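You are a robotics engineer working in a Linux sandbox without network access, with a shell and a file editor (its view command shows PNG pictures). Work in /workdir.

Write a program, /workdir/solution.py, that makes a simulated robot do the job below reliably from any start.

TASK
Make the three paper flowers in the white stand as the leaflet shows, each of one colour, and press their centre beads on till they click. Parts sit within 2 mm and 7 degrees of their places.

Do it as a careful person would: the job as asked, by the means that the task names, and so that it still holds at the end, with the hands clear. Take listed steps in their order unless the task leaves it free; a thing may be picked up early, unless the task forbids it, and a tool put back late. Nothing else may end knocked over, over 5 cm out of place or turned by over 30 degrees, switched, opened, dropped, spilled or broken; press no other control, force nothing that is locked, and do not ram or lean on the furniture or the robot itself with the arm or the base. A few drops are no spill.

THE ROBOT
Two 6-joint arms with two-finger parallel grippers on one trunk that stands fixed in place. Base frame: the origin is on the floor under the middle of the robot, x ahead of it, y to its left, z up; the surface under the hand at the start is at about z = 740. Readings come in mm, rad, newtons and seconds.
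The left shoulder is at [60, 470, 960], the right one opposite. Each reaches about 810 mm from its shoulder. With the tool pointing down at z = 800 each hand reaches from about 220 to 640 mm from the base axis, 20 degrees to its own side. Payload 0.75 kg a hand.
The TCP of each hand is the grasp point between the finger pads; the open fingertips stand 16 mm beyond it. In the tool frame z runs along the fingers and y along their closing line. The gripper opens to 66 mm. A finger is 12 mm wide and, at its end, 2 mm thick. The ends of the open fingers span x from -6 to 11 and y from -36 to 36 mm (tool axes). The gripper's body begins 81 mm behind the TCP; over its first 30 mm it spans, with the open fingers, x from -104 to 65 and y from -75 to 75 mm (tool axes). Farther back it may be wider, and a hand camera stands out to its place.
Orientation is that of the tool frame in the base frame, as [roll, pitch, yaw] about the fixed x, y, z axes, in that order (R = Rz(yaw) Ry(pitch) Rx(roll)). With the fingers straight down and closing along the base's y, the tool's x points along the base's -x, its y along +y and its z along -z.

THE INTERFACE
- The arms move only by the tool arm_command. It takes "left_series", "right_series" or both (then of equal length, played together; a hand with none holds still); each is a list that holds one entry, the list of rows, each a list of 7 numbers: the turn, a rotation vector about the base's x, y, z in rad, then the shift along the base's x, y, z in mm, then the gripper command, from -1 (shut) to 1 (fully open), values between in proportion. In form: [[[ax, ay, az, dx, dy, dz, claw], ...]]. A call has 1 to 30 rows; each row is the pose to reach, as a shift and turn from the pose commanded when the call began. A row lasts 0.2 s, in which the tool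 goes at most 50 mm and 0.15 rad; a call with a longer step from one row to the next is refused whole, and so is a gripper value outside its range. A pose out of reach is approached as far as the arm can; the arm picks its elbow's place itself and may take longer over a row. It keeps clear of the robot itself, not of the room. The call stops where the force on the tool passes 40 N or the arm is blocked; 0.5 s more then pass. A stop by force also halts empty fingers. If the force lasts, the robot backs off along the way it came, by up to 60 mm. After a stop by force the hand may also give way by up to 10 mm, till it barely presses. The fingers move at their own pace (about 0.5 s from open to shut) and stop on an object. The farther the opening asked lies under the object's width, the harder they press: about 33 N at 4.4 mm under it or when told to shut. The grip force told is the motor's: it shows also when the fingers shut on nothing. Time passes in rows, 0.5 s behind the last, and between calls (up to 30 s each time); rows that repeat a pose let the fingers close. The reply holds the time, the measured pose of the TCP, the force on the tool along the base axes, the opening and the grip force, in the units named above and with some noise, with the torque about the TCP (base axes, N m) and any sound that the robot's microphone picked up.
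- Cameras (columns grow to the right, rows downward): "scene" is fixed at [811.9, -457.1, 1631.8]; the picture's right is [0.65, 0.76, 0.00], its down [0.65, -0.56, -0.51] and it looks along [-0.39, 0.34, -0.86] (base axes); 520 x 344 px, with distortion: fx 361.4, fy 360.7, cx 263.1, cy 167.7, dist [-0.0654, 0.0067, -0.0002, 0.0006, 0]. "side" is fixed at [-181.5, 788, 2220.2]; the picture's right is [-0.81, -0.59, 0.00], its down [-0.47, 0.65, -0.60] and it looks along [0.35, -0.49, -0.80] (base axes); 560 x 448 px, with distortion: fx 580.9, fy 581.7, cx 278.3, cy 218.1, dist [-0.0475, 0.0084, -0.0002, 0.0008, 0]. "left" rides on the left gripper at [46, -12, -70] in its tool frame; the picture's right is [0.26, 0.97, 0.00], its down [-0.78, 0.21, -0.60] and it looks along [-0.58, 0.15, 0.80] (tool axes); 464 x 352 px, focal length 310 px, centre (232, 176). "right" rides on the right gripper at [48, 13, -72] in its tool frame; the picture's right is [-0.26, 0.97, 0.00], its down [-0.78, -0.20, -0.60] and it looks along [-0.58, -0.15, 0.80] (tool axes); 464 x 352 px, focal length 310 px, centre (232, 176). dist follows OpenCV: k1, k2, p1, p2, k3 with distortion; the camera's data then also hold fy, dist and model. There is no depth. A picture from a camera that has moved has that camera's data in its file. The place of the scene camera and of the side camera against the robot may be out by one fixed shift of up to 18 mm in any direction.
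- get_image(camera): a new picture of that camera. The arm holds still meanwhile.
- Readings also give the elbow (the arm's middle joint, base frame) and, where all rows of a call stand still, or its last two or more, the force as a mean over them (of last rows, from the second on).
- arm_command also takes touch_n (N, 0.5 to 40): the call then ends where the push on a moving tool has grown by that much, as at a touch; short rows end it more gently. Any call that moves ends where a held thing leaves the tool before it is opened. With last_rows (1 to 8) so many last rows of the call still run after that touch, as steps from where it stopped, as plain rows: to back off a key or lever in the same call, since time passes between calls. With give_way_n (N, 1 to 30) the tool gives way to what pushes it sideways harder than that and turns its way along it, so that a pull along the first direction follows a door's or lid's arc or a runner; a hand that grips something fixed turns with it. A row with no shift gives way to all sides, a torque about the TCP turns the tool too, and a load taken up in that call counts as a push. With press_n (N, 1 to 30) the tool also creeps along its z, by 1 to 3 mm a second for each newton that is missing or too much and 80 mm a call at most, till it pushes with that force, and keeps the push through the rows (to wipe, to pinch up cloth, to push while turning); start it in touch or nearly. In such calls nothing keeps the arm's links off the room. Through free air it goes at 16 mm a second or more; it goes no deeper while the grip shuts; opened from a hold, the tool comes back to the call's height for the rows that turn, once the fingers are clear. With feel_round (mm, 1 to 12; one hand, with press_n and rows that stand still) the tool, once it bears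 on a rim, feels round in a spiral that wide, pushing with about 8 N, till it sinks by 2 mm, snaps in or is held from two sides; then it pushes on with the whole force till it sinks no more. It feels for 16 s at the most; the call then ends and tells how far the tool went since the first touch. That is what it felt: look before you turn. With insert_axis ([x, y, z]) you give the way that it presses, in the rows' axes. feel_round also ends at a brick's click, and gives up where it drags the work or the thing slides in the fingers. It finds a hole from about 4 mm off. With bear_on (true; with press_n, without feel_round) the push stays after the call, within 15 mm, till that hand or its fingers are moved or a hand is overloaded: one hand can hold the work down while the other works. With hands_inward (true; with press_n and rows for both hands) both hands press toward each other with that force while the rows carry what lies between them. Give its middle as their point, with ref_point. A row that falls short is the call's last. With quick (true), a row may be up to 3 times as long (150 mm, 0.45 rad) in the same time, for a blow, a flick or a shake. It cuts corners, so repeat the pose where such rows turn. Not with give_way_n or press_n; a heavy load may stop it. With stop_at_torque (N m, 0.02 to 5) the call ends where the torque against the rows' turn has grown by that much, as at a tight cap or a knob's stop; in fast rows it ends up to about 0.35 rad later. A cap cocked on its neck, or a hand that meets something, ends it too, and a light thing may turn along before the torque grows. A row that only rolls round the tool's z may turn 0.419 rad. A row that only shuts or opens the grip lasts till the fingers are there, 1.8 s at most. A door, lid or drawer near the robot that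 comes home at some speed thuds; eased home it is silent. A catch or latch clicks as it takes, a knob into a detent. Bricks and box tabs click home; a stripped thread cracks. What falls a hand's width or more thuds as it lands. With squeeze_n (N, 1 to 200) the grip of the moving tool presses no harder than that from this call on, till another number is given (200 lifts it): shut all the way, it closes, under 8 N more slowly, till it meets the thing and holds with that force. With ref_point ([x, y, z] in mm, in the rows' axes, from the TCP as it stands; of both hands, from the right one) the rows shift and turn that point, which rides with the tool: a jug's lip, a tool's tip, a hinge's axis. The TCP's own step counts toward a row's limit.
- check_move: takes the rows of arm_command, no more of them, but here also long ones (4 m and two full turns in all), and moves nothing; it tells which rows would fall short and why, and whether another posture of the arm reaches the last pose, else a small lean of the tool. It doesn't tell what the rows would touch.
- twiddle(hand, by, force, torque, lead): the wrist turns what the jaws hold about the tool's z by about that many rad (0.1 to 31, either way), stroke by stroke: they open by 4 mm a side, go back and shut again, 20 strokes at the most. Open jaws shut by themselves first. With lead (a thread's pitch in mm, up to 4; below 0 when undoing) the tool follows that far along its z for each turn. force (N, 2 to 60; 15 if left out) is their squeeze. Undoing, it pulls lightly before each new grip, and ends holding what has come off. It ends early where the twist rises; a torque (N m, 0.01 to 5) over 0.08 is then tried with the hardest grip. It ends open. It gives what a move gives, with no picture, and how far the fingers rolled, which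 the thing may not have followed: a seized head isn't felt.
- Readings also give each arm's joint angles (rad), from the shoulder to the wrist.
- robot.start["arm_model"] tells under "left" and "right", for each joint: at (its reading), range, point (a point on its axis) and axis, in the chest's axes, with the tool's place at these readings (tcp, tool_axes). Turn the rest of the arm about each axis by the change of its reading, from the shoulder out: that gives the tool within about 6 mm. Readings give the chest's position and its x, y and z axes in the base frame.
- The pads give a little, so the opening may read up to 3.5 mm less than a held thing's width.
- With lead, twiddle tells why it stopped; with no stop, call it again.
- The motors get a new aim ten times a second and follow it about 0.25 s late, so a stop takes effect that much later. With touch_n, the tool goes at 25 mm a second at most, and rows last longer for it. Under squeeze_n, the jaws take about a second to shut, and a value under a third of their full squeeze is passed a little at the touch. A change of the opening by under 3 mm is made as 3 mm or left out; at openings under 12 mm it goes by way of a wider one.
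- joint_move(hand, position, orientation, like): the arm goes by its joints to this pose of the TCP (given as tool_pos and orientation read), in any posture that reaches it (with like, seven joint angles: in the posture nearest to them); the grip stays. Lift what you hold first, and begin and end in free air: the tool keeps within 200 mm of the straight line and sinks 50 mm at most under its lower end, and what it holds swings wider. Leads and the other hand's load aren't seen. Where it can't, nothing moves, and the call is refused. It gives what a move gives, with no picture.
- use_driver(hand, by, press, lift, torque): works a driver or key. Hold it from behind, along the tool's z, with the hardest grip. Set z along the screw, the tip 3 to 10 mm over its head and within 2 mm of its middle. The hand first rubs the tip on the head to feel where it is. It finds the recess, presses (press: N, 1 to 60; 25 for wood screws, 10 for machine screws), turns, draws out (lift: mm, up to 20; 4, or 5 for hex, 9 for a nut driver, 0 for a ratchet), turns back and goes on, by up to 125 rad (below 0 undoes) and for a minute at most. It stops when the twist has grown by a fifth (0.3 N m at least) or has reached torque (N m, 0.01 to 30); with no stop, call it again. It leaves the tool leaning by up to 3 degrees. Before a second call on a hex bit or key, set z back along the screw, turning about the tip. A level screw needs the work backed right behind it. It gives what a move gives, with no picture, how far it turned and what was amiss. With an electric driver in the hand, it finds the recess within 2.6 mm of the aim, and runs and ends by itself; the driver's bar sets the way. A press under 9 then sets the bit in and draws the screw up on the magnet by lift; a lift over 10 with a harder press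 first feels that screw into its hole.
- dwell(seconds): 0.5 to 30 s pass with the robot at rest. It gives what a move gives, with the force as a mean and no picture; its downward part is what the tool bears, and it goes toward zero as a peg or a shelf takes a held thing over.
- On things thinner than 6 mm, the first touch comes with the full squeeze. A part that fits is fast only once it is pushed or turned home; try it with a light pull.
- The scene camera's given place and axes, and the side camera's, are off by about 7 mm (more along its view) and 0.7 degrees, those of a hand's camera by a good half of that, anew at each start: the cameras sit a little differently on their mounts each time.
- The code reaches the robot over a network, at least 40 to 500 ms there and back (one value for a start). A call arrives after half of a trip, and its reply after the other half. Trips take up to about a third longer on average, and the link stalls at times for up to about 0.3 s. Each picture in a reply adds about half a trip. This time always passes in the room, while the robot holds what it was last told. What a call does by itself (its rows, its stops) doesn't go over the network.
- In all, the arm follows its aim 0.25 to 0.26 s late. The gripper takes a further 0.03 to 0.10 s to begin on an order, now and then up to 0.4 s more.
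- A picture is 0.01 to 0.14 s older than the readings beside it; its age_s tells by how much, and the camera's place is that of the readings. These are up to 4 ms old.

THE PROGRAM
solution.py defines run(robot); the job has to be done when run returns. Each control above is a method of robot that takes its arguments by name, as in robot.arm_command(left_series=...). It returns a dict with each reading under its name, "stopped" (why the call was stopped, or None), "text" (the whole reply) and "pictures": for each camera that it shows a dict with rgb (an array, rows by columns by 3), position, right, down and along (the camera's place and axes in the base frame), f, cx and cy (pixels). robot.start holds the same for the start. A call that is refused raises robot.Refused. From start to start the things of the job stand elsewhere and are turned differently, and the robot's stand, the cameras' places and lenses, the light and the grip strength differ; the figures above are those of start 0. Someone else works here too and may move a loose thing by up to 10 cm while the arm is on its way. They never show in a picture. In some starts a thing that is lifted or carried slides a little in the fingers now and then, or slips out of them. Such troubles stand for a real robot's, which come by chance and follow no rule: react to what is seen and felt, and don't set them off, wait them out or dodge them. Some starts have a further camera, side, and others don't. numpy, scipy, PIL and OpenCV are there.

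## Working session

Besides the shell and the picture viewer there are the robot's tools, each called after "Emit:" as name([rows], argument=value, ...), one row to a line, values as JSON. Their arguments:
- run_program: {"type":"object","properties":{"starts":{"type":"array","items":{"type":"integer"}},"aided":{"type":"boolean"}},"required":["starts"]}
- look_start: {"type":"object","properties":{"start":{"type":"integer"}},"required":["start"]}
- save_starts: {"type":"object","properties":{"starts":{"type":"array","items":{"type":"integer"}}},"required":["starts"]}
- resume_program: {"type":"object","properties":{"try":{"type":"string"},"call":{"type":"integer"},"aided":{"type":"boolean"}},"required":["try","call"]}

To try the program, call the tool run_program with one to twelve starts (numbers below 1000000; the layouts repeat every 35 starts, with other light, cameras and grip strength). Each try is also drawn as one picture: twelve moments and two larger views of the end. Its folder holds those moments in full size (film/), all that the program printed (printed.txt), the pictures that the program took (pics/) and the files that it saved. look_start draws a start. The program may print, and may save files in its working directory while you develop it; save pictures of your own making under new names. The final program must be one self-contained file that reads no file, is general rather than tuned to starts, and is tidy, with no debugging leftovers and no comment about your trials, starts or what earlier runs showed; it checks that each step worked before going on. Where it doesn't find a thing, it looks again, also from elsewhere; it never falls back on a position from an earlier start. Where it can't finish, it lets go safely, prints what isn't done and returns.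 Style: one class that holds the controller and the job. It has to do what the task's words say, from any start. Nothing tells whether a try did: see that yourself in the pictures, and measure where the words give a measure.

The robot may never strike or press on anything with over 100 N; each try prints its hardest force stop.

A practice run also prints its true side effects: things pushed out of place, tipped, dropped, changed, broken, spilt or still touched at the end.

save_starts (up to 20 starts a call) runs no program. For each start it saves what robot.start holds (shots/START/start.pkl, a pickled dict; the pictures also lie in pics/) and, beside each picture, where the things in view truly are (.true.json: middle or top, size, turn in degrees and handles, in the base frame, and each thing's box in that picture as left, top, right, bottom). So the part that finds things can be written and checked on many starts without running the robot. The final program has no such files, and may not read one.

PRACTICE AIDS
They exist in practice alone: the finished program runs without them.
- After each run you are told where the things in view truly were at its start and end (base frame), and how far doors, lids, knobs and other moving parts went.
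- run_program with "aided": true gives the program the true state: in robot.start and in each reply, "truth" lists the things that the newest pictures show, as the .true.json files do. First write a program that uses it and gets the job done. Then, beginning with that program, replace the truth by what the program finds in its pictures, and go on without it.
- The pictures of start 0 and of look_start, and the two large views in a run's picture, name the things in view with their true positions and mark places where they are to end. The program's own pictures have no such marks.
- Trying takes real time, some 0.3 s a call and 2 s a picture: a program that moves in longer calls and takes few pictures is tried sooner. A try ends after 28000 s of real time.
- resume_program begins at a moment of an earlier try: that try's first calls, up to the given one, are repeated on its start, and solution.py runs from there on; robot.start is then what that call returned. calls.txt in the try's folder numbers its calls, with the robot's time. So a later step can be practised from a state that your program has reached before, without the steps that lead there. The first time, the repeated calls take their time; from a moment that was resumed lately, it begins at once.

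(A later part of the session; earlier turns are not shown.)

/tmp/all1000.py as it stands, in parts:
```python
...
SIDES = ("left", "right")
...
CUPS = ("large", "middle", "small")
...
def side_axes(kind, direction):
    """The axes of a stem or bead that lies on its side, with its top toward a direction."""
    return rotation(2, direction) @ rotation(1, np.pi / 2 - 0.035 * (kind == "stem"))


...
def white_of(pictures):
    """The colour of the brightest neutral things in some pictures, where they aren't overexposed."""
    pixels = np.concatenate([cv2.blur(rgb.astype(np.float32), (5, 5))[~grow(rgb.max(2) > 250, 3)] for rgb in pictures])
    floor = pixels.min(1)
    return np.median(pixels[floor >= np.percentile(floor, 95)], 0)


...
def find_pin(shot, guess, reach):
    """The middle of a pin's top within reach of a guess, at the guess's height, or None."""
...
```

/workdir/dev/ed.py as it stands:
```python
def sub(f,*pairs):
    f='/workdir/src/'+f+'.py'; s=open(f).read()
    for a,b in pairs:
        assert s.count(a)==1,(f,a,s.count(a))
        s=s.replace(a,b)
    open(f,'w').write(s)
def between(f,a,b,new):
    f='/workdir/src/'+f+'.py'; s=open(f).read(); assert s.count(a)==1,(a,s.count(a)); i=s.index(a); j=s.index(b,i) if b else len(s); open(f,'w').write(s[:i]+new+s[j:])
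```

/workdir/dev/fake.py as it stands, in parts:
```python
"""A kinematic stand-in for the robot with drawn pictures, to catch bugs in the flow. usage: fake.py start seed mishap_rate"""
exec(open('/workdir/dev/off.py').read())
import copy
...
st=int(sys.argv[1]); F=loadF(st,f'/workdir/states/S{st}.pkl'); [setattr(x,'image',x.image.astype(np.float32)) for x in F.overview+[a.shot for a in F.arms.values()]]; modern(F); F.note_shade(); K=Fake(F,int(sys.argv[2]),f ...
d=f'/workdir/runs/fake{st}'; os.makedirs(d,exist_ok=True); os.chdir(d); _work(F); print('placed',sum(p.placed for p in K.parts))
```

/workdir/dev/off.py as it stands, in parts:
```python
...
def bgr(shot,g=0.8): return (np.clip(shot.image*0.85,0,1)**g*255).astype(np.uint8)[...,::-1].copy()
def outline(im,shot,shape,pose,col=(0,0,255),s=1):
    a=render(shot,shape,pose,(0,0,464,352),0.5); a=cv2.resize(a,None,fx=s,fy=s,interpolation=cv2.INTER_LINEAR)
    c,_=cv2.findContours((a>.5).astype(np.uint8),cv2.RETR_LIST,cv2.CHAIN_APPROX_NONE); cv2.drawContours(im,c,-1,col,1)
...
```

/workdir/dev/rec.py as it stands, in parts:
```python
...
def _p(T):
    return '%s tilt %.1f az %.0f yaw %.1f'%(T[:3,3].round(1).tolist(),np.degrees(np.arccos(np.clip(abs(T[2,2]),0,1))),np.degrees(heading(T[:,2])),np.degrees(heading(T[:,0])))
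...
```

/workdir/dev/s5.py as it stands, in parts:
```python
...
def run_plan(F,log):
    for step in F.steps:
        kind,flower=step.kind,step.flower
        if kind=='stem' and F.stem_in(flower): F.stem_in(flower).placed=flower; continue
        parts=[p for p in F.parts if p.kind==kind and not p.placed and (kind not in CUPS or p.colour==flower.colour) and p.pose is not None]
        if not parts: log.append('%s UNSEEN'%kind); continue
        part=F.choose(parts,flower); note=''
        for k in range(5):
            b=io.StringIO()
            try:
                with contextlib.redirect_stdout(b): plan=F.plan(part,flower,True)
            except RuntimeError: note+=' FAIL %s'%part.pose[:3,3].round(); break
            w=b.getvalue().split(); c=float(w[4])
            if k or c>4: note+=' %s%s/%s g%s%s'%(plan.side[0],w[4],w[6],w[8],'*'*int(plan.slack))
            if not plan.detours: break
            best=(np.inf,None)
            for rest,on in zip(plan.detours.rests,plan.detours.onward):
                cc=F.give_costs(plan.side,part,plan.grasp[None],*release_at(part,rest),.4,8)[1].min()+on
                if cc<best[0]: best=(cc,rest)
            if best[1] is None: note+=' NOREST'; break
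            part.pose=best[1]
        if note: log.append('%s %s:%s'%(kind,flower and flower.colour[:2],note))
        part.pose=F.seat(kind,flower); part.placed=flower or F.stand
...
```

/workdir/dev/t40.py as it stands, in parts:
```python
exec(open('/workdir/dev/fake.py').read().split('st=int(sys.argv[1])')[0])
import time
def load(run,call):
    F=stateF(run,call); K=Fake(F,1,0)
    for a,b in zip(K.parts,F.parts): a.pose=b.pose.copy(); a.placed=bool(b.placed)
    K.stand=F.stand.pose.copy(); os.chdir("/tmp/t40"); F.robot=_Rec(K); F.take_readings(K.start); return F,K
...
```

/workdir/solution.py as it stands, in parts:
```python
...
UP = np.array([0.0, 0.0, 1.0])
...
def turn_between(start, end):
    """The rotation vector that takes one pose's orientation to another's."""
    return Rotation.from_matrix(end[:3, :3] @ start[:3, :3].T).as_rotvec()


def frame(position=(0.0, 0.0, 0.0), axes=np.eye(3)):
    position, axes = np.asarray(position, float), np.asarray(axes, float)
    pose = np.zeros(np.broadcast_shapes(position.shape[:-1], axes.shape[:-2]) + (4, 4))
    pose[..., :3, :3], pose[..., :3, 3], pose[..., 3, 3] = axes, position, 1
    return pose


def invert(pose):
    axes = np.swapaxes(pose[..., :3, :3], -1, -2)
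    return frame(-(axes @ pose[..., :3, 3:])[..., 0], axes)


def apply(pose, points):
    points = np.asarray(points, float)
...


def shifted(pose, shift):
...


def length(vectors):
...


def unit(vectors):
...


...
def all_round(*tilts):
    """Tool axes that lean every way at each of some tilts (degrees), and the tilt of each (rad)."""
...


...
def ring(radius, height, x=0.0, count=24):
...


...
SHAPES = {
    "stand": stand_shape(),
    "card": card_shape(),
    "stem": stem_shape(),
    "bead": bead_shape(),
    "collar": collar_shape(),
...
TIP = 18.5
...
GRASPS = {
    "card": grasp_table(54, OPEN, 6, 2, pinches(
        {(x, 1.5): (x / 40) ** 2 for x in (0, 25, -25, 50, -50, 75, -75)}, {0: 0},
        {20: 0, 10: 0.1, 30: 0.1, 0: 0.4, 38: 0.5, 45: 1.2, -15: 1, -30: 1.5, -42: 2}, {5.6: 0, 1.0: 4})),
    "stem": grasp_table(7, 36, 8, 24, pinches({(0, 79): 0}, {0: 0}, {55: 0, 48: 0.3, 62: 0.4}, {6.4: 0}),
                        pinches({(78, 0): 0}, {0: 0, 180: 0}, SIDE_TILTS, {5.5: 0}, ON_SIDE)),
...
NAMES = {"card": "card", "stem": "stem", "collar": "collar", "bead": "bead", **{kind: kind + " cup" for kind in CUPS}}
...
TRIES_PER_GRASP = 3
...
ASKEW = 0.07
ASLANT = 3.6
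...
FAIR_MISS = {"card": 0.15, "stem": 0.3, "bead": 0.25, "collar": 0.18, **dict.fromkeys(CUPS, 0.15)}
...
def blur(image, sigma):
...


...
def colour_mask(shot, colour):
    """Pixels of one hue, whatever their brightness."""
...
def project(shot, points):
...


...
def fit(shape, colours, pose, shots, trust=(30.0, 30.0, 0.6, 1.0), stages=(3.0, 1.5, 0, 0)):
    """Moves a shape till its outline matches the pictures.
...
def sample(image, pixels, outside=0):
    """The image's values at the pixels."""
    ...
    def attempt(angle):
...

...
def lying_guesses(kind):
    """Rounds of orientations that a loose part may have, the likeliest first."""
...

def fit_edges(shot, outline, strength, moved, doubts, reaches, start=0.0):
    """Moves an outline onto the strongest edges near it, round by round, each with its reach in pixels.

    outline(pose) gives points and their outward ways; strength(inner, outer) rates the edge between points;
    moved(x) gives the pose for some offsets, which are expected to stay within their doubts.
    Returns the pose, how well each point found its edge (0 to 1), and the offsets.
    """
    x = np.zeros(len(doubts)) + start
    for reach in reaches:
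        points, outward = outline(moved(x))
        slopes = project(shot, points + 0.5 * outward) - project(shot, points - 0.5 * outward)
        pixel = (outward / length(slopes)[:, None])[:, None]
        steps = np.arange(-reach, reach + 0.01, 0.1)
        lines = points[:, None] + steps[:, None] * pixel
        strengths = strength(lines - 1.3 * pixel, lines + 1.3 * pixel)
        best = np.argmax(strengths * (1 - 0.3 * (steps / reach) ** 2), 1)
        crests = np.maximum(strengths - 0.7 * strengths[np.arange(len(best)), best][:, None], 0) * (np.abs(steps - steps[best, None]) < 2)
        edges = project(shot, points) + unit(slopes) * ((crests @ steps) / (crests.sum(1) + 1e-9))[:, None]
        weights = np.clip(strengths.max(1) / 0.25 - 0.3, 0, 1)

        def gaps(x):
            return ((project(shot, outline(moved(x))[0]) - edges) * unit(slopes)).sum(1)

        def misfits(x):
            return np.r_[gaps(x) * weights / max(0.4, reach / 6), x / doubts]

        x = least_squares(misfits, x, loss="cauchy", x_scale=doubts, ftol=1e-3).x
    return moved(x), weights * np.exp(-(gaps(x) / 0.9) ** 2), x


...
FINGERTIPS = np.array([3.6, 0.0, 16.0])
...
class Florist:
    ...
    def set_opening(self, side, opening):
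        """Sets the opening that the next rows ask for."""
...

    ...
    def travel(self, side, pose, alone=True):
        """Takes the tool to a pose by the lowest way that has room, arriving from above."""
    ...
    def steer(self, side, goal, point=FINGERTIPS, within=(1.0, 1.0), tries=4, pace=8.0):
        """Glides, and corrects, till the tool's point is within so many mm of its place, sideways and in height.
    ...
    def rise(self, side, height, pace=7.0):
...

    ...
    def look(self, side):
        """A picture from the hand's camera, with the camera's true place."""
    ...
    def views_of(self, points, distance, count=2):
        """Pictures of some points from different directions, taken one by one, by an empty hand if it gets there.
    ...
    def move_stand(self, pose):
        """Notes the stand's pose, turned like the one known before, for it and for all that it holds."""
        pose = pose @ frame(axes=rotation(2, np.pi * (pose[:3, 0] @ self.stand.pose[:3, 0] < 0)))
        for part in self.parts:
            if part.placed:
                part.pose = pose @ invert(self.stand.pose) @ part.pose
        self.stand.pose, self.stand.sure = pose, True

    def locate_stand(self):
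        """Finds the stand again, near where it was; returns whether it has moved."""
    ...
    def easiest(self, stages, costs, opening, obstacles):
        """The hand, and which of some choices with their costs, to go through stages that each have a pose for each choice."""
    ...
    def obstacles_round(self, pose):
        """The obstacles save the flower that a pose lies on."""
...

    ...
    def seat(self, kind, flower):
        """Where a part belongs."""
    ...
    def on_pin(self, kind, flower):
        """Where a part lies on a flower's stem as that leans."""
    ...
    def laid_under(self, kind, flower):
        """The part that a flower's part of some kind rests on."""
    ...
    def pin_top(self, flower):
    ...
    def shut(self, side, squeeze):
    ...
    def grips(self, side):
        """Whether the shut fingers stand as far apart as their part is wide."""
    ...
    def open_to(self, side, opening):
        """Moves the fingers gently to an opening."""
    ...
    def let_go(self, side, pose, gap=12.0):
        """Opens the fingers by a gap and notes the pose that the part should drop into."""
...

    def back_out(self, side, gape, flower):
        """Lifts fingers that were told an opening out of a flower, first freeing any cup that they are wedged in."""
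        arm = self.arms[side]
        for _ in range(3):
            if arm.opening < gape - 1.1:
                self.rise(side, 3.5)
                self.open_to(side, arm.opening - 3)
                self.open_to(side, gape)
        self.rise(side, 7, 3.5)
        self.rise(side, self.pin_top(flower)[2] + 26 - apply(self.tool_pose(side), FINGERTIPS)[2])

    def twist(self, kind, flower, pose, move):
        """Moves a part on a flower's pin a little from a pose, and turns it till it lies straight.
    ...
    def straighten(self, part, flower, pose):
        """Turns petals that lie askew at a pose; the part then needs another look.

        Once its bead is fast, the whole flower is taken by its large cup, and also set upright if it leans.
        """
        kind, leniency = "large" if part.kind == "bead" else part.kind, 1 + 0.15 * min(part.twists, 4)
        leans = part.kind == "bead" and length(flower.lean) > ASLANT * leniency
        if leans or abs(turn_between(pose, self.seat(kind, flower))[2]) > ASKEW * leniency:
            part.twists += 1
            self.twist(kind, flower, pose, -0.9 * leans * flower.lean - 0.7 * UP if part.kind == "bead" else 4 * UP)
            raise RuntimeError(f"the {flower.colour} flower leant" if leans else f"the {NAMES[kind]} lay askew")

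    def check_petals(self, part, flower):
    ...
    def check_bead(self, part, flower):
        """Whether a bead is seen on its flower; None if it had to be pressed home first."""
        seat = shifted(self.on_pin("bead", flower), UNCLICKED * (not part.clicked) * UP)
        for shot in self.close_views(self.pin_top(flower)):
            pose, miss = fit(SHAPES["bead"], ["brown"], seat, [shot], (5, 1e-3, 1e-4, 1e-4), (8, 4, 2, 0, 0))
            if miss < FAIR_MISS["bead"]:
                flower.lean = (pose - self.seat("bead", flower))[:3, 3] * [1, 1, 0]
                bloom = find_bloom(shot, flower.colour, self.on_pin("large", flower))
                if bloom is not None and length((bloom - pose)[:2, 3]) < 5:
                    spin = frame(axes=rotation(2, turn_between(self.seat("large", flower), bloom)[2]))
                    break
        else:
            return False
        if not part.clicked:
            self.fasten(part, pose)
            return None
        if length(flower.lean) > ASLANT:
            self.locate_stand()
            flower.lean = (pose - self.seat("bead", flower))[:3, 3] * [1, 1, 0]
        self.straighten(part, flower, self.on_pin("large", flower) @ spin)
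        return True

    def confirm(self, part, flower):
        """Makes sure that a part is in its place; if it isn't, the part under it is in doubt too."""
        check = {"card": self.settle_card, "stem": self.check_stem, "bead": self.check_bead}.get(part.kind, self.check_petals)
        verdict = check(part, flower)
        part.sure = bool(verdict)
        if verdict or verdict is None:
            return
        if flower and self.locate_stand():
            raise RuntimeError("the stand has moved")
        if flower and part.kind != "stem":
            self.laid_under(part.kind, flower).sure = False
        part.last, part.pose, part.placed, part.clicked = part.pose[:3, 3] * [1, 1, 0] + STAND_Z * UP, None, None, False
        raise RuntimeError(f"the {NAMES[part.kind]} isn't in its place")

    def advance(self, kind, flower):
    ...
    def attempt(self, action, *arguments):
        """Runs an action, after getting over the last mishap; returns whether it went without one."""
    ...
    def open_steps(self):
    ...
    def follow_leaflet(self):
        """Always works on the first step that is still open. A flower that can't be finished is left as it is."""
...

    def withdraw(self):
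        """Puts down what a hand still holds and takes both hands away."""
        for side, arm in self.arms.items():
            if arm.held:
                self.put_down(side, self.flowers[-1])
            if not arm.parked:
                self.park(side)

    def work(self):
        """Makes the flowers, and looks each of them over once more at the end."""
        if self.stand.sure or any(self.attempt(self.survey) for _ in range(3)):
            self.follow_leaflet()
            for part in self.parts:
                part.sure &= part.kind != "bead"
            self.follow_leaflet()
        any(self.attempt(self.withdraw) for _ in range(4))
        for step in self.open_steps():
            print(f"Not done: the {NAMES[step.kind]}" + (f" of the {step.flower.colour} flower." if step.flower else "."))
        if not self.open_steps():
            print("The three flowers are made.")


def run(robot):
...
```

```bash
cd /workdir; grep -n "def bead_shape" -A14 src/b_shapes.py | cut -d- -f2-; grep -n "def cup_shape" -A22 src/b_shapes.py | cut -d- -f2-; sed -n 240,297p src/b_shapes.py; sed -n 155,170p src/c2_find.py; grep -n "def resting(" -A8 src/*.py | cut -d- -f3-;  grep -n "def side_axes" -A8 src/*.py | cut -d- -f3-; grep -n "def detours" -A26 src/h_plan.py | cut -d- -f2-; grep -n "def pose_costs" -A18 src/h_plan.py | cut -d- -f2-; grep -n "def give_costs" -A18 src/h_plan.py | cut -d- -f2-; grep -n "def resting_parts" -A6 src/*.py | cut -d- -f3-; grep -n "def leaning" -A6 src/a_geometry.py; grep -n "def send" -A32 src/f_move.py | cut -d- -f2-
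```

```text
77:def bead_shape(radius=7.5, waist=11.0, height=18.5):
    dome = [(radius * np.cos(a), waist + (height - waist) * np.sin(a)) for a in np.linspace(0, 1.45, 7)]
    return make_shape([rings((radius - 0.2, 0), (radius, 0.4), *dome)], radius=radius, waist=waist, height=height,
                      balls=balls(box_corners([0], [0], [6.5, 11.5]), 8))


def stem_shape():
    """The green stalk; its wooden pin counts as an obstacle only."""
    solids = [rings((3.1, 0), (3.5, 0.5), (3.5, 92)), rings((3.5, 92), (7, SHOULDER_Z - 0.5), (7, SHOULDER_Z))]
    body = np.r_[balls(box_corners([0], [0], np.arange(3, STEM, 6)), 3.7), [[0, 0, SHOULDER_Z - 3, 7]]]
    return make_shape(solids, radius=3.5, height=STEM, balls=body)


def card_shape():
    holes = [(ring(5.5, 0, x), ring(5.5, 3, x)) for x in (-PITCH, 0, PITCH)]
62:def cup_shape(radius, height, foot, curve, slit, corner, bluntness, bulge):
    t = np.array([0, .2, .4, .58, .7, .8, .88, .94, .98, 1])
    radii = 6.5 + (radius - 6.5) * (t + bulge * t * (1 - t))
    gap = np.interp(t, [0, corner], [slit, slit / 4])
    rounding = np.sqrt(np.clip(1 - np.clip((t - corner) / (1 - corner), 0, 1) ** bluntness, 0, 1))
    return petal_shape(radii, (SIXTH / 2 - gap / 2 / radii) * rounding, foot + (height - foot) * t ** curve, 5.0)


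def collar_shape():
    t = np.array([0, .15, .3, .5, .65, .78, .87, .94, .98, 1])
    along = 6.5 + 20.5 * t
    across = 6.62 * np.clip(np.sin(np.pi * (0.07 + 0.93 * t)), 0, 1) ** 0.47
    return petal_shape(np.hypot(along, across), np.arctan2(across, along), 6 + 1.8 * t ** 2, 7.8)


def bead_shape(radius=7.5, waist=11.0, height=18.5):
    dome = [(radius * np.cos(a), waist + (height - waist) * np.sin(a)) for a in np.linspace(0, 1.45, 7)]
    return make_shape([rings((radius - 0.2, 0), (radius, 0.4), *dome)], radius=radius, waist=waist, height=height,
                      balls=balls(box_corners([0], [0], [6.5, 11.5]), 8))


def stem_shape():
    """The green stalk; its wooden pin counts as an obstacle only."""
        {(x, 1.5): (x / 40) ** 2 for x in (0, 25, -25, 50, -50, 75, -75)}, {0: 0},
        {20: 0, 10: 0.1, 30: 0.1, 0: 0.4, 38: 0.5, 45: 1.2, -15: 1, -30: 1.5, -42: 2}, {5.6: 0, 1.0: 4})),
    "stem": grasp_table(7, 36, 8, 24, pinches({(0, 79): 0}, {0: 0}, {55: 0, 48: 0.3, 62: 0.4}, {6.4: 0}),
                        pinches({(78, 0): 0}, {0: 0, 180: 0}, SIDE_TILTS, {5.5: 0}, ON_SIDE)),
    "bead": grasp_table(15, 30, 15, 24,
                        pinches({(0, 11): 0}, {0: 0}, {30: 0, 22: 0.2, 38: 0.2, 12: 0.7, 45: 0.8, 53: 2.0}, {5.3: 0}),
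                        pinches({(8, 0): 0, (10, 0): 0.4}, {0: 0, 180: 0}, SIDE_TILTS, {6: 0}, ON_SIDE)
                        + pinches({(9.2, 0): 2}, {90: 0, 270: 0}, {-25: 0, 0: 0, 25: 0, 40: 0.2}, {6: 0}, ON_SIDE)),
    "collar": grasp_table(54, OPEN, 5, 6, petal_pinches(7.3, {30: 0}, {6.7: 0, 4.5: 2})
                          + pinches({(-12, 7.3): 3}, {0: 0}, {30: 0, 20: 0.2, 36: 0.1, 41: 0.3, 50: 1.2}, {6.7: 0})
                          + pinches({(12, 7.3): 3}, {0: 0}, {-35: 1, -41: 1, -47: 1}, {6.7: 0}),
                          pinches({(0, -2): 0}, dict.fromkeys((0, 20, 40), 0), FLIP_TILTS, {3: 0}, UPTURNED)),
    **{kind: grasp_table(2 * SHAPES[kind].radius, min(2 * SHAPES[kind].radius + 14, OPEN), 5, 6,
                         petal_pinches(SHAPES[kind].height - 1, {30: 0, 0: 0.3, 15: 1, 45: 1},
                                       {9: 0, 6: 1} if kind == "large" else {6.5: 0, 5: 1.5}),
                         pinches({(0, -SHAPES[kind].height + 3): 0}, {30: 0, 0: 0.3}, FLIP_TILTS, {2.6: 0}, UPTURNED))
       for kind in CUPS},
}
# By how much the fingers open round a part that is on its pin, where the cup under it leaves them little room.
PLAY = {"collar": 12, "large": 10, "middle": 4, "small": 3.5, "bead": 4.5}
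# Grasps for turning a part there.
TWISTS = {kind: grasp_table(GRASPS[kind].width, min(GRASPS[kind].width + PLAY[kind] + 1, OPEN), 5, 6, pinches(
    {(0, height): 0}, {30: 0, 0: 0.8} if kind in CUPS else {30: 0, 20: 1, 40: 1},
    {30: 0, 20: 0.1, 38: 0.2, 8: 0.4, 46: 0.6, -10: 1}, {depth: 0}))
    for kind, height, depth in (("collar", 7.3, 6), ("large", 12, 6), ("middle", 12, 3.5), ("small", 11, 3))}

# The parts of a flower in the leaflet's order: height over the stem's foot, turn from the stand's row,
# and how far over that height the part is let go.
STACK = {"stem": (0.0, 0.0, 0.0), "collar": (100.0, SIXTH / 2, 3.0), "large": (107.8, 0.0, 4.0),
         "middle": (110.8, SIXTH / 2, 7.0), "small": (113.8, 0.0, 7.5), "bead": (116.8, 0.0, 3.2)}
# Each flower's colour, its place along the stand's row, which runs to the robot's left, and its hole's depth.
FLOWERS = (("pink", PITCH, 39.0), ("purple", -PITCH, 39.0), ("yellow", 0.0, 21.0))
ROUND = ("stem", "bead")
NAMES = {"card": "card", "stem": "stem", "collar": "collar", "bead": "bead", **{kind: kind + " cup" for kind in CUPS}}
# How deep a stem is led into its hole, and how far over the table a part is let go.
ENTRY = 14.0
DROP = 1.5
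# How far a part is pushed at a time to get it free.
SHOVE = 45.0
# The cost of one more grasp, and of a grasp with little room to spare.
RELAY = 5.0
SQUEEZE_IN = 4.0
TRIES_PER_GRASP = 3
# The mishaps that a step may have.
PATIENCE = 16
# By how much petals may be turned, and a flower's head be off its place, before that is put right.
ASKEW = 0.07
ASLANT = 3.6
# How far over its seat a bead lies before it clicks.
UNCLICKED = 1.3
# The opening with which upright fingertips straddle a bead's dome.
STRADDLE = 7.5
# The force with which the fingertips bear on a thing to draw it along, in N.
NUDGE = 2.0
# The share of a part's outline that may disagree with a close picture.
FAIR_MISS = {"card": 0.15, "stem": 0.3, "bead": 0.25, "collar": 0.18, **dict.fromkeys(CUPS, 0.15)}


def lowest(shape, pose):
    return apply(pose, shape.points)[:, 2].min()


def lying_guesses(kind):
    """Rounds of orientations that a loose part may have, the likeliest first."""
    quarters = np.arange(4) * np.pi / 2
    if kind == "bead":
        return [[np.eye(3), *(rotation(2, quarters + 0.4) @ rotation(1, np.pi / 2))]]
    if kind == "stem":
        return [rotation(2, np.arange(16) * np.pi / 8) @ rotation(1, np.pi / 2)]
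    spins = rotation(2, np.arange(3) * SIXTH / 3)
    return [spins, [rotation(2, a) @ rotation(1, 0.6) @ spin for a in quarters for spin in spins[:2]],
            [*(rotation(2, np.arange(12) * np.pi / 6) @ rotation(1, 1.4) @ rotation(2, SIXTH / 2)), *(rotation(0, np.pi) @ spins)]]


src/c2_find.py:149:def resting(shape, place, axes, floor):
    """The pose of a shape with its middle over a place and its lowest point on the floor."""
    pose = frame([*place[:2], 0] - axes @ shape.centre, axes)
    return shifted(pose, (floor - lowest(shape, pose)) * UP)


def lowest(shape, pose):
    return apply(pose, shape.points)[:, 2].min()

src/b_shapes.py:309:def side_axes(kind, direction):
    """The axes of a stem or bead that lies on its side, with its top toward a direction."""
    return rotation(2, direction) @ rotation(1, np.pi / 2 - 0.035 * (kind == "stem"))


def release_at(part, rest):
    """Where a part is let go over a rest, and the leans (degrees) from which it falls into that, with their costs."""
    leans = {0: 0.0}
    if rest[2, 2] > 0.5 and part.kind not in ("card", "stem"):
121:    def detours(self, part, flower, lying):
        """Rests for a part, what it costs to go on from each, and what it costs to go on by them from each grasp."""
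        rests = self.rests(part, False) + (self.rests(part, True) if lying else [])
        if not rests:
            return Record(rests=[], onward=[], costs=np.full((len(SIDES), len(GRASPS[part.kind].poses)), np.inf))
        takes = np.array([self.take_costs(part, rest, keep=3, later=part.shaded).min(2) for rest in rests])
        gives = np.array([self.goal_costs(part, *release_at(part, rest), keep=3) for rest in rests])
        costs = final = self.final_costs(part, flower)
        for _ in range(3):
            onward = (takes + np.minimum(final, costs)).min((1, 2)) + RELAY
            costs = (gives + onward[:, None, None]).min(0)
        return Record(rests=rests, onward=onward, costs=costs)

    def plan(self, part, flower, due):
        """The hand and grasp with which to take a part to its place if it is due there, or first to a rest."""
        table, roomy = GRASPS[part.kind], self.take_costs(part, part.pose)
        takes = np.minimum(roomy, self.take_costs(part, part.pose, slack=1.0) + SQUEEZE_IN)
        final = costs = self.final_costs(part, flower) + (0 if due else np.inf)
        detours = None
        for lying in (False, True)[:1 + (part.kind in ROUND and has_fallen(part.kind, part.pose))]:
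            if takes.min() < np.inf and (takes.min(2) + costs).min() > RELAY * (1 + 2 * lying):
                detours = self.detours(part, flower, lying)
                costs = np.minimum(final, detours.costs)
        totals = takes + costs[..., None]
        if totals.min() == np.inf:
            part.sure, part.misses = False, part.misses + 2
            raise RuntimeError(f"no grasp is found for a {part.colour} {NAMES[part.kind]}")
4:    def pose_costs(self, side, poses, opening, obstacles, headroom, slack=0.0, least=0.0, keep=None):
        """How poor tool poses are, for the arm and for the room round the hand; infinite for those that won't do.

        Slack (0 to 1) widens the joints' ranges, and least is the gap that the hand needs. With keep, only so many poses
        along the last axis are considered: those that suit the arm best.
        """
        costs = sum(strain(self.joints_for(side, shifted(poses, up * UP)), slack) for up in (0, headroom))
        ends = apply(poses, finger_ends(opening))
        if keep:
            costs[costs > np.sort(costs, -1)[..., :keep].max(-1, keepdims=True)] = np.inf
        able = np.isfinite(costs)
        if able.any():
            gaps = np.minimum(*(self.room(side, shifted(poses[able], up * UP), opening, obstacles, load=False)
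                                for up in (0, 20)))
            clear = (ends[able][..., 2] - self.floor_under(ends[able])).min(-1) > 0.5 - 1.5 * slack
            costs[able] += np.where(clear & (gaps > least), 2 * np.exp(np.minimum(max(least, 0) - gaps, 9) / 4), np.inf)
        return costs

    def easiest(self, stages, costs, opening, obstacles):
53:    def give_costs(self, side, part, grasps, goal, leans=None, slack=0.0, keep=None):
        """Tool poses that bring a part to a goal, and their costs, by grasp and then by turn and lean.

        A part that will right itself may be let go leaning about the fingers' closing line.
        """
        shape, table, leans = SHAPES[part.kind], GRASPS[part.kind], leans or {0: 0.0}
        leant = grasps[:, None] @ frame(axes=rotation(1, np.radians(list(leans))))
        tools = (goal @ table.symmetry[:, None] @ leant[:, None]).reshape(len(grasps), -1, 4, 4)
        carried = tools @ invert(grasps)[:, None]
        shifts = apply(goal, shape.centre) - apply(carried, shape.centre)
        shifts[..., 2] = lowest(shape, goal) - (carried[..., 2, :] @ np.c_[shape.hull, np.ones(len(shape.hull))].T).min(-1)
        tools, opening, obstacles = shifted(tools, shifts), min(table.width + 6, OPEN), self.obstacles(but=part)
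        ends = apply(tools, finger_ends(opening))
        lowest_corner = (tools[..., 2, :] @ np.c_[hand_corners(0), np.ones(40)].T).min(-1)
        lifts = np.maximum((self.floor_under(ends) + 1 - ends[..., 2]).max(-1), np.maximum(BOARD_Z + 3 - lowest_corner, 0))
        tools = shifted(tools, lifts[..., None] * UP)
        if part.kind == "bead":
            obstacles = obstacles[length(obstacles[:, :2] - goal[:2, 3]) > SHAPES["small"].radius + 3]
        costs = self.pose_costs(side, tools, opening, obstacles, 35, slack, -2.5 * slack, keep)
src/f_move.py:173:    def resting_parts(self, but=None):
        """The parts, save one, that have a known place and aren't in a hand."""
        skipped = [but, *(arm.held.part for arm in self.arms.values() if arm.held)]
        return [part for part in self.parts if part.pose is not None and not any(part is other for other in skipped)]

    def obstacles(self, but=None):
        """All that is known to stand on the table, as balls: x, y, z, radius."""
109:def leaning(azimuth, tilt):
110-    """Tool axes with the fingers tilted toward the azimuth and the camera on their upper side."""
111-    return rotation(2, azimuth) @ rotation(1, -np.asarray(tilt)) @ np.diag([1.0, -1.0, -1.0])
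112-
113-
114-def all_round(*tilts):
115-    """Tool axes that lean every way at each of some tilts (degrees), and the tilt of each (rad)."""
11:    def send(self, side, aims, **options):
        """Plays commanded poses, one a row."""
        arm = self.arms[side]
        arm.parked, aims = False, in_rows(arm.aim, aims)
        for first in range(0, len(aims), 21):
            batch = aims[first:first + 21]
            rows = [[*map(float, turn_between(arm.aim, aim)), *map(float, aim[:3, 3] - arm.aim[:3, 3]), arm.grip]
                    for aim in batch]
            self.take_readings(self.robot.arm_command(**{side + "_series": [rows]}, **options))
            arm.aim = batch[-1]
            if self.reply["stopped"] or "out of reach" in self.reply["text"]:
                self.guess_aim(side)
                raise RuntimeError(f"the {side} arm stopped ({self.reply['stopped'] or 'out of reach'})")

    def guess_aim(self, side):
        """Reckons from the readings what the arm has been told, where that is no longer known."""
        arm = self.arms[side]
        arm.aim, arm.synced = forward(side, arm.joints - self.band(side, arm.joints).mean(0)), False

    def jump(self, side, aim):
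        """Goes through free air to a commanded pose, which makes the arm's aim known exactly."""
        self.take_readings(self.robot.joint_move(
            hand=side, position=aim[:3, 3].tolist(), like=joint_readings(side, inverse(side, aim)),
            orientation=Rotation.from_matrix(aim[:3, :3]).as_euler("xyz").tolist()))
        self.arms[side].aim, self.arms[side].synced = aim, True

    def set_opening(self, side, opening):
        """Sets the opening that the next rows ask for."""
        self.arms[side].grip = float(np.clip(2 * opening / OPEN - 1, -1, 1))

    def band(self, side, joints):
        """The least and the most by which each joint at rest leads its command."""
        arm, (sag, friction) = self.arms[side], joint_loads(side, joints)
```

```bash
cd /workdir; cp -r src src_oldC; cp solution.py /workdir/dev/solution_C.py; cat > /tmp/e.py <<'EOF'
exec(open('/workdir/dev/ed.py').read())
sub('b_shapes',("ASLANT = 3.6\n","ASLANT = 1.8\n# How often the finished flowers are set upright at the most.\nRIGHTINGS = 5\n"),("PATIENCE = 16","PATIENCE = 20"))
sub('c2_find',('''def fit_edges(shot,''','''def find_stray_bead(shots, top):
    """The pose of a bead that lies in a flower beside the top of its pin, or None."""
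    shape, spots = SHAPES["bead"], top + np.r_[ring(9, 2, count=8), ring(19, 0, count=12)]
    shares = sum(sample(blur(colour_mask(shot, "brown"), 8), project(shot, spots)) for shot in shots)
    if np.max(shares) <= 0.4 * len(shots):
        return None
    guesses = [frame(spots[np.argmax(shares)] - axes @ shape.centre, axes) for axes in lying_guesses("bead")[0]]
    pose, miss = min((fit(shape, ["brown"], guess, shots, (6, 2, 0.5, 1.0), (6, 3, 1.5, 0)) for guess in guesses),
                     key=lambda result: result[1])
    print('stray', (apply(pose, shape.centre) - top).round(1), _p(pose), round(float(miss), 2), shares.max())  # DEBUG
    return pose if miss < FAIR_MISS["bead"] + 0.15 else None


def fit_edges(shot,'''))
sub('i_skills',('''    def back_out(self, side,''','''    def pluck(self, part, flower):
        """Takes a bead out of the flower that it has fallen into, to put it down; returns whether it lay there."""
        shape, top = SHAPES["bead"], self.pin_top(flower)
        pose = find_stray_bead(list(self.views_of(top, 130)), top)
        if pose is None:
            return False
        (axes, tilts), middle, pinch = all_round(0, 10, 20, 30, 38), apply(pose, shape.centre), np.array([FINGERTIPS[0], 0, TIP - 2.5])
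        tools, outward = frame(middle, axes) @ frame(-pinch), unit((middle - top) * [1, 1, 0])
        side, best = self.easiest([tools], 3 * tilts + 8 * np.abs(axes[..., 1] @ outward), 28, self.obstacles_round(frame(top)))
        self.set_opening(side, 45)
        self.travel(side, shifted(tools[best], 30 * UP))
        seen, miss = fit(shape, ["brown"], pose, [self.look(side)], (3, 1e-3, 1e-4, 1e-4), (3, 1.5, 0, 0))
        tool = shifted(tools[best], (seen - pose)[:3, 3] * (miss < FAIR_MISS["bead"]))
        self.open_to(side, 28)
        self.steer(side, shifted(tool, 10 * UP), pinch, (1.0, 2.0), 3)
        self.steer(side, tool, pinch, (1.0, 1.0), 3, 4.0)
        self.shut(side, GRASPS["bead"].squeeze)
        self.arms[side].held = Record(part=part, pose=invert(tool) @ frame(apply(tool, pinch) - shape.centre), detours=None,
                                      width=shape.radius + shape.height / 2, tries=TRIES_PER_GRASP, bound=None)
        if not self.grips(side):
            self.let_go(side, part.pose)
            raise RuntimeError("the fingers missed the fallen bead")
        part.placed = None
        self.rise(side, 35, pace=6.0)
        return True

    def back_out(self, side,'''))
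sub('j_job',('''        Once its bead is fast, the whole flower is taken by its large cup, and also set upright if it leans.
        """
        kind, leniency = "large" if part.kind == "bead" else part.kind, 1 + 0.15 * min(part.twists, 4)
        leans = part.kind == "bead" and length(flower.lean) > ASLANT * leniency
        if leans or abs(turn_between(pose, self.seat(kind, flower))[2]) > ASKEW * leniency:
            part.twists += 1
            self.twist(kind, flower, pose, -0.9 * leans * flower.lean - 0.7 * UP if part.kind == "bead" else 4 * UP)
            raise RuntimeError(f"the {flower.colour} flower leant" if leans else f"the {NAMES[kind]} lay askew")
''','''        Once its bead is fast, the whole flower is turned by its large cup.
        """
        kind, leniency = "large" if part.kind == "bead" else part.kind, 1 + 0.15 * min(part.twists, 4)
        if abs(turn_between(pose, self.seat(kind, flower))[2]) > ASKEW * leniency:
            part.twists += 1
            self.twist(kind, flower, pose, (-0.7 if part.kind == "bead" else 4) * UP)
            raise RuntimeError(f"the {NAMES[kind]} lay askew")
'''),
('''        if length(flower.lean) > ASLANT:
            self.locate_stand()
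            flower.lean = (pose - self.seat("bead", flower))[:3, 3] * [1, 1, 0]
''',''),
('''            self.laid_under(part.kind, flower).sure = False
        part.last''','''            self.laid_under(part.kind, flower).sure = False
        if part.kind == "bead" and not part.clicked and self.pluck(part, flower):
            raise RuntimeError("the bead had fallen into the flower")
        part.last'''),
('''    def withdraw(self):''','''    def worst_lean(self):
        """The flower that leans most, and its lean. A shift or turn that the whole row seems to have is the stand's own."""
        row = sorted(self.flowers, key=lambda flower: flower.x)
        leans = np.array([flower.lean for flower in row])
        leans -= np.outer([-1, 0, 1], np.median([np.zeros(3), *np.diff(leans, axis=0)], 0))
        leans -= np.median(leans, 0)
        worst = np.argmax(length(leans))
        return row[worst], leans[worst]

    def look_over(self):
        """Looks at the three flowers once more, and takes one that leans by its large cup to set it upright."""
        for rightings in range(RIGHTINGS + 1):
            for part in self.parts:
                part.sure &= not part.clicked
            self.follow_leaflet()
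            flower, lean = self.worst_lean()
            if self.open_steps() or length(lean) < ASLANT or rightings == RIGHTINGS:
                return
            print(f"The {flower.colour} flower leans by {length(lean):.1f} mm.")
            self.attempt(self.twist, "large", flower, self.on_pin("large", flower), -0.9 * lean - 0.7 * UP)

    def withdraw(self):'''),
('''        """Makes the flowers, and looks each of them over once more at the end."""
''','''        """Makes the flowers, and tells what isn't done."""
'''),
('''            for part in self.parts:
                part.sure &= part.kind != "bead"
            self.follow_leaflet()
''','''            self.look_over()
'''),
('''        if not self.open_steps():
            print("The three flowers are made.")''','''        if not self.open_steps():
            flower, lean = self.worst_lean()
            print("The three flowers are made." if length(lean) < ASLANT else
                  f"Not done: the {flower.colour} flower still leans by {length(lean):.1f} mm.")'''))
EOF
python3 /tmp/e.py; grep -n "def look(" -A16 src/*.py | cut -d- -f3-; grep -n "^def sample" -A8 src/*.py | cut -d- -f3-; grep -n "^def ring(" -A4 src/*.py; grep -n "def as_shot\|def shot_of\|def make_shot" -A10 src/*.py | cut -d- -f3-; grep -n "^def _work" -A25 dev/rec.py | cut -c1-200
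```

```text
src/f_move.py:205:    def look(self, side):
        """A picture from the hand's camera, with the camera's true place."""
        arm, picture = self.arms[side], self.robot.get_image(camera=side)["pictures"][side]
        shot = Record(side=side, image=(picture["rgb"] / arm.white).astype(np.float32), joints=arm.joints,
                      opening=arm.opening, focal=picture["f"], centre=np.array([picture["cx"], picture["cy"]]) - 0.5,
                      tool=self.tool_pose(side), masks={})
        shot.pose = shot.tool @ arm.model.mount
        shot.clear = self.past_fingers(shot)
        arm.shot = shot
        return shot

    def look_round(self, side, offset):
        """Takes one hand's pictures of the whole table, from its usual places shifted by an offset."""
        shots = []
        self.set_opening(side, OPEN)
        for *place, azimuth, tilt in OVERVIEW[side]:
            azimuth = np.radians(azimuth) + heading(place - SHOULDER[side])
src/c1_vision.py:193:def sample(image, pixels, outside=0):
    """The image's values at the pixels."""
    columns, rows = np.moveaxis(np.round(np.clip(pixels, -9, 9999)).astype(int), -1, 0)
    inside = (columns >= 0) & (columns < image.shape[1]) & (rows >= 0) & (rows < image.shape[0])
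    values = image[np.where(inside, rows, 0), np.where(inside, columns, 0)]
    values[~inside] = outside
    return values


src/b_shapes.py:19:def ring(radius, height, x=0.0, count=24):
src/b_shapes.py-20-    angles = np.arange(count) * 2 * np.pi / count
src/b_shapes.py-21-    return np.stack([x + radius * np.cos(angles), radius * np.sin(angles), np.full(count, float(height))], 1)
src/b_shapes.py-22-
src/b_shapes.py-23-
70:def _work(F):
71-    """runs the job with the printout in a file, and shows only its essentials"""
72-    out=_sys.stdout; _sys.stdout=open('trace.txt','w',buffering=1)
73-    try: F.work()
74-    except Exception: _tb.print_exc(file=_sys.stdout)
75-    finally:
76-        _save(F); _sys.stdout.close(); _sys.stdout=out
77-        L=open('trace.txt').read().split('\n'); T=[l[:110] for l in L if l.startswith(('Trouble','A ','The three','calls','Traceback'))]+[l for l in L if l.startswith('Not done')][:1]
78-        print('\n'.join(T[-5:]))
```

```bash
cd /workdir; cat > /tmp/t1.py <<'EOF'
exec(open('/workdir/dev/off.py').read())
import re
d='/workdir/runs/038_start209/'
calls=[l.split() for l in open(d+'calls.txt')]
pics=[p for p in sorted(glob.glob(d+'pics/*.png'),key=lambda f:int(re.findall(r'/(\d+)_',f)[-1])) if not p.split('/')[-1].startswith('000')]
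gi=[(int(c[0]),float(c[1])) for c in calls if c[-1]=='get_image']
white={h:white_of([cv2.imread(p)[...,::-1] for p in pics[:20] if h in p]) for h in SIDES}
top=np.array([545.5,111,874.]); shots=[]; ims=[]
for p,(c,t) in zip(pics,gi):
    if not (1105<t<1150 or 1540<t<1552): continue
    j=json.load(open(p[:-3]+'json')); h='left' if 'left' in p else 'right'
    s=Record(side=h,image=(cv2.imread(p)[...,::-1]/white[h]).astype(np.float32),focal=j['f'],centre=np.array([j['cx'],j['cy']])-.5,masks={},pose=frame(j['position'],np.transpose([j['right'],j['down'],j['along']])),clear=np.ones((352,464),bool))
    s.clear=blur(s.image,1.5).max(2)>.13
    dist=length(s.pose[:3,3]-top); pin=find_pin(s,top,16) if dist<200 else None
    im=bgr(s)
    if pin is not None:
        s.pose=shifted(s.pose,top-pin); shots.append(s); pose=find_stray_bead([s],top)
        if pose is not None: outline(im,s,SHAPES['bead'],pose,(0,255,0))
    print(t,h,dist.round(),None if pin is None else (pin-top).round(1))
    if dist<200: cv2.putText(im,'%d'%t,(5,18),0,.6,(0,0,255),2); ims.append(im)
print('two'); find_stray_bead(shots[:2],top); find_stray_bead(shots[1:3],top)
while len(ims)%3: ims.append(ims[0]*0)
cv2.imwrite('/tmp/m.png',np.vstack([np.hstack(ims[i:i+3]) for i in range(0,len(ims),3)]))
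EOF
python3 - <<'EOF'
s=open('/workdir/dev/fake.py').read()
i=s.index("d=f'/workdir/runs/fake{st}'")
s=s[:i]+'''
for step in F.steps:
    k=next(i for i,p in enumerate(F.parts) if p.kind==step.kind and not p.placed and (p.kind not in CUPS or p.colour==step.flower.colour))
    p,q=F.parts[k],K.parts[k]; p.pose=F.seat(step.kind,step.flower); p.placed=step.flower or F.stand; p.sure=True; p.clicked=p.kind=='bead'
    q.pose=K.stand@invert(F.stand.pose)@p.pose; q.placed=True; q.snap=1
    if step.flower and step.flower.colour=='yellow' and p.kind!='stem': q.pose=shifted(q.pose,[3,2,0])
    if p.kind=='bead' and step.flower.colour=='pink':
        p.sure=p.clicked=False; q.placed=False; q.snap=0; ax=side_axes('bead',1.57); q.pose=frame(q.pose[:3,3]+[10,0,11]-ax@SHAPES['bead'].centre,ax)
RIGHTINGS=1
'''+s[i:]
open('/tmp/fake2.py','w').write(s)
EOF
(timeout 45 python3 /tmp/t1.py > /tmp/o1 2>&1 & timeout 45 python3 /tmp/fake2.py 9 1 0 > /tmp/o2 2>&1; wait); cat /tmp/o1 /tmp/o2; grep -v "pic \|lowered\|^travel\|^rim" runs/fake9/trace.txt | cut -c1-170 | head -90
```

```text
pin score 1.0
stray [-24.5  -7.2   7.6] [519.9, 112.5, 884.4] tilt 72.4 az -82 yaw -176.7 0.18 0.43246418
1106.5 left 140.0 [ 1.4 -4.9  0. ]
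pin score 0.45
1116.0 left 110.0 None
pin score 0.42
1123.4 left 130.0 None
pin score 0.63
stray [ 7.5 -2.4  9.5] [559.1, 105.3, 877.4] tilt 48.7 az 152 yaw 18.0 0.01 0.9083212
1124.8 left 129.0 [-0.9 -4.5  0. ]
pin score 0.88
stray [10.2 -5.1  4.5] [547.1, 108.8, 879.8] tilt 82.0 az -19 yaw -125.9 0.06 0.91455024
1127.3 left 135.0 [ -5.7 -13.2   0. ]
1129.9 left 287.0 None
1131.8 left 365.0 None
1134.3 left 252.0 None
1143.2 left 238.0 None
pin score 0.85
stray [ 7.4 -4.   5.1] [559.3, 103.3, 873.6] tilt 53.2 az 150 yaw 20.2 0.02 0.8721826
1545.5 left 157.0 [ 3.9 -4.4  0. ]
pin score 0.83
stray [10.  -4.9  6.5] [548.7, 109.4, 875.2] tilt 55.2 az -26 yaw 39.5 0.03 0.9253589
1547.1 left 130.0 [ 1.6 -6.9  0. ]
pin score 0.9
stray [ 9.  -5.7  3.4] [548.3, 109.7, 872.1] tilt 55.0 az -35 yaw 61.2 0.05 0.9336037
1549.7 left 136.0 [ -3.  -16.1   0. ]
two
stray [ 6.8 -1.9  6.2] [554.3, 108.9, 871.2] tilt 13.1 az 176 yaw 27.6 0.55 0.91150486
stray [10.  -4.5  3.8] [548.1, 109.9, 873.5] tilt 62.1 az -25 yaw 27.1 0.05 1.8125002
== call 0 t 0 bead pink
bead pink [11.4 -2.4  0. ] miss 0.24 False
bloom pink [-8.3  1.  -0.1] spin 0.0 miss 0.04
bead pink [10.5 -2.5  0. ] miss 0.20 False
bloom pink [-7.5  1.1 -0. ] spin -0.0 miss 0.04
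stand [432.1, -23.0, 787.0] tilt 0.0 az 0 yaw 175.8 True
stray [ 9.4 -0.   1.7] [371.7, -27.1, 875.6] tilt 89.3 az 90 yaw 176.3 0.05 1.9270667
Trouble at 44 s: the bead had fallen into the flower.
== call 27 t 47 small pink
put down [320.0, -152.0, 740.0] tilt 0.0 az 0 yaw 0.0 [319.9, -152.2, 768.4] tilt 12.0 az -105 yaw 75.0 6.7
   FAKE fell bead [311.0, -149.7, 747.5] tilt 90.0 az -16 yaw -15.5 side
== call 33 t 59 small pink
pin score 1.0
lean pink [-0.6 -0.   0. ]
petals small pink spin 0.0 plain 0.72 True
== call 35 t 63 bead pink
loose brown [ 318. -152.] 745.0 bead 0.0 [311.0, -149.7, 747.5] tilt 89.9 az -16 yaw 70.0
== call 39 t 69 bead pink
plan bead right cost 8.8 take 0.1 grasp 8 relay
check bead [311.0, -149.7, 747.5] tilt 90.0 az -16 yaw -15.6 -> [311.0, -149.7, 747.5] tilt 90.0 az -16 yaw -15.6 0.0
shut bead right 14 miss [-0.2  0.2  0.1] [322.6, -153.0, 761.8] tilt 33.0 az 164 yaw -15.6
load bead moved [ 0.  -0.1  0. ] turn [-0.  0.  0.] miss 0.005 shown 0.80 14
== call 49 t 87 bead pink
put down [320.0, -152.0, 740.0] tilt 0.0 az 0 yaw 0.0 [332.2, -152.1, 760.8] tilt 33.7 az -180 yaw -180.0 8.7
   FAKE fell bead [319.6, -151.7, 740.0] tilt 0.0 az 0 yaw -179.3 
== call 56 t 102 bead pink
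loose brown [ 320. -152.] 745.0 bead 0.0 [319.5, -151.7, 740.0] tilt 0.1 az -40 yaw 0.0
== call 60 t 107 bead pink
plan bead right cost 0.9 take 0.1 grasp 0 direct
check bead [319.5, -151.7, 740.0] tilt 0.0 az 0 yaw 0.0 -> [319.5, -151.7, 740.0] tilt 0.0 az 0 yaw 0.0 0.0
shut bead right 14 miss [-0.1  0.  -0. ] [328.9, -151.7, 762.4] tilt 30.0 az -180 yaw -180.0
load bead moved [-0.1 -0.   0. ] turn [ 0. -0. -0.] miss 0.004 shown 0.80 14
== call 68 t 118 bead pink
load bead moved [ 0. -0.  0.] turn [-0. -0.  0.] miss 0.008 shown 0.80 14
pin score 1.0
sight [0.  0.1 0. ]
depth 6.0
load bead moved [-0.  0.  0.] turn [0. 0. 0.] miss 0.036 shown 0.81 14
   FAKE on bead [0.7, -0.4, 121.0] tilt 0.5 az -128 yaw -59.0
== call 83 t 141 bead pink
bead pink [-0. -0.  0.] miss 0.06 False
bloom pink [-0.  0.  0.] spin 0.0 miss 0.02
straddle right [363.5, -21.0, 902.1] tilt 0.0 az 0 yaw 120.0 [-0.  0.  0.] miss 0.05 7.5
touch [-0.4 -0.2 -0.5] 7.500000000000001
press 0 False [0. 0. 0.] 7.500000000000001 [0, 0, 0]
press 3 False [0. 0. 0.] 7.500000000000001 [0, 0, 0]
press 6 False [0. 0. 0.] 7.500000000000001 [0, 0, 0]
press 9 False [0. 0. 0.] 7.500000000000001 [0, 0, 0]
press 12 False [0. 0. 0.] 7.500000000000001 [0, 0, 0]
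press 15 False [0. 0. 0.] 7.500000000000001 [0, 0, 0]
press 18 False [0. 0. 0.] 7.500000000000001 [0, 0, 0]
press 21 False [0. 0. 0.] 7.500000000000001 [0, 0, 0]
  [98] heard: snap
press 24 True [0. 0. 0.] 7.500000000000001 [0, 0, 0]
eased [ 0.3 -0.9 -1. ]
== call 101 t 164 bead pink
bead pink [-0.1  0.   0. ] miss 0.05 True
bloom pink [-0.1 -0.  -0. ] spin 0.0 miss 0.03
== call 102 t 164 bead pink
bead pink [-0. -0.  0.] miss 0.06 True
bloom pink [-0.1 -0.   0. ] spin -0.0 miss 0.03
== call 103 t 164 bead purple
bead purple [-0.6  0.1  0. ] miss 0.08 True
bloom purple [-0.1  0.  -0. ] spin 0.1 miss 0.02
== call 106 t 174 bead yellow
bead yellow [2.4 2.  0. ] miss 0.06 True
bloom yellow [0.3 0.3 0. ] spin 0.1 miss 0.03
The yellow flower leans by 3.6 mm.
bloom yellow [0.4 0.3 0.1] spin 0.0 miss 0.03
   FAKE touch -3.2 at [432.11 -34.29 889.8    2.  ] [428.0, -24.4, 897.6] tilt 20.8 az 27 yaw 25.6
   FAKE touch -3.4 at [432.11 -34.29 889.8    2.  ] [428.1, -24.5, 897.3] tilt 20.7 az 27 yaw 25.6
twist large right [428.1, -24.1, 897.7] tilt 20.0 az 26 yaw 25.8 [ 0.2 -0.1 -0.3] 14
   FAKE fell bead [434.4, -21.0, 787.0] tilt 0.0 az 0 yaw 175.8 
   FAKE touch -4.4 at [431.5 -23.  883.    3.7] [427.7, -24.1, 896.7] tilt 20.8 az 27 yaw 25.3
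   FAKE touch -4.4 at [431.5 -23.  883.    3.7] [427.7, -24.2, 896.7] tilt 20.8 az 27 yaw 25.3
twist large right [428.1, -24.1, 897.7] tilt 20.0 az 26 yaw 25.8 [-0.2  0.2 -0.9] 0.0
== call 122 t 202 bead pink
bead pink [-0. -0.  0.] miss 0.06 True
bloom pink [-0.1  0.   0. ] spin 0.0 miss 0.02
== call 124 t 204 bead purple
bead purple [-0.  0.  0.] miss 0.09 True
bloom purple [-0.1  0.1 -0.1] spin 0.0 miss 0.02
== call 126 t 207 bead yellow
bead yellow [ 1.1  1.5 -0. ] miss 1.00 True
bead yellow [-0.9  0.9 -0. ] miss 1.00 True
stand [431.8, -23.1, 787.0] tilt 0.0 az 0 yaw 175.8 True
Trouble at 222 s: the bead isn't in its place.
== call 138 t 222 small yellow
pin score 0.99
lean yellow [-0.5  0.1  0. ]
```

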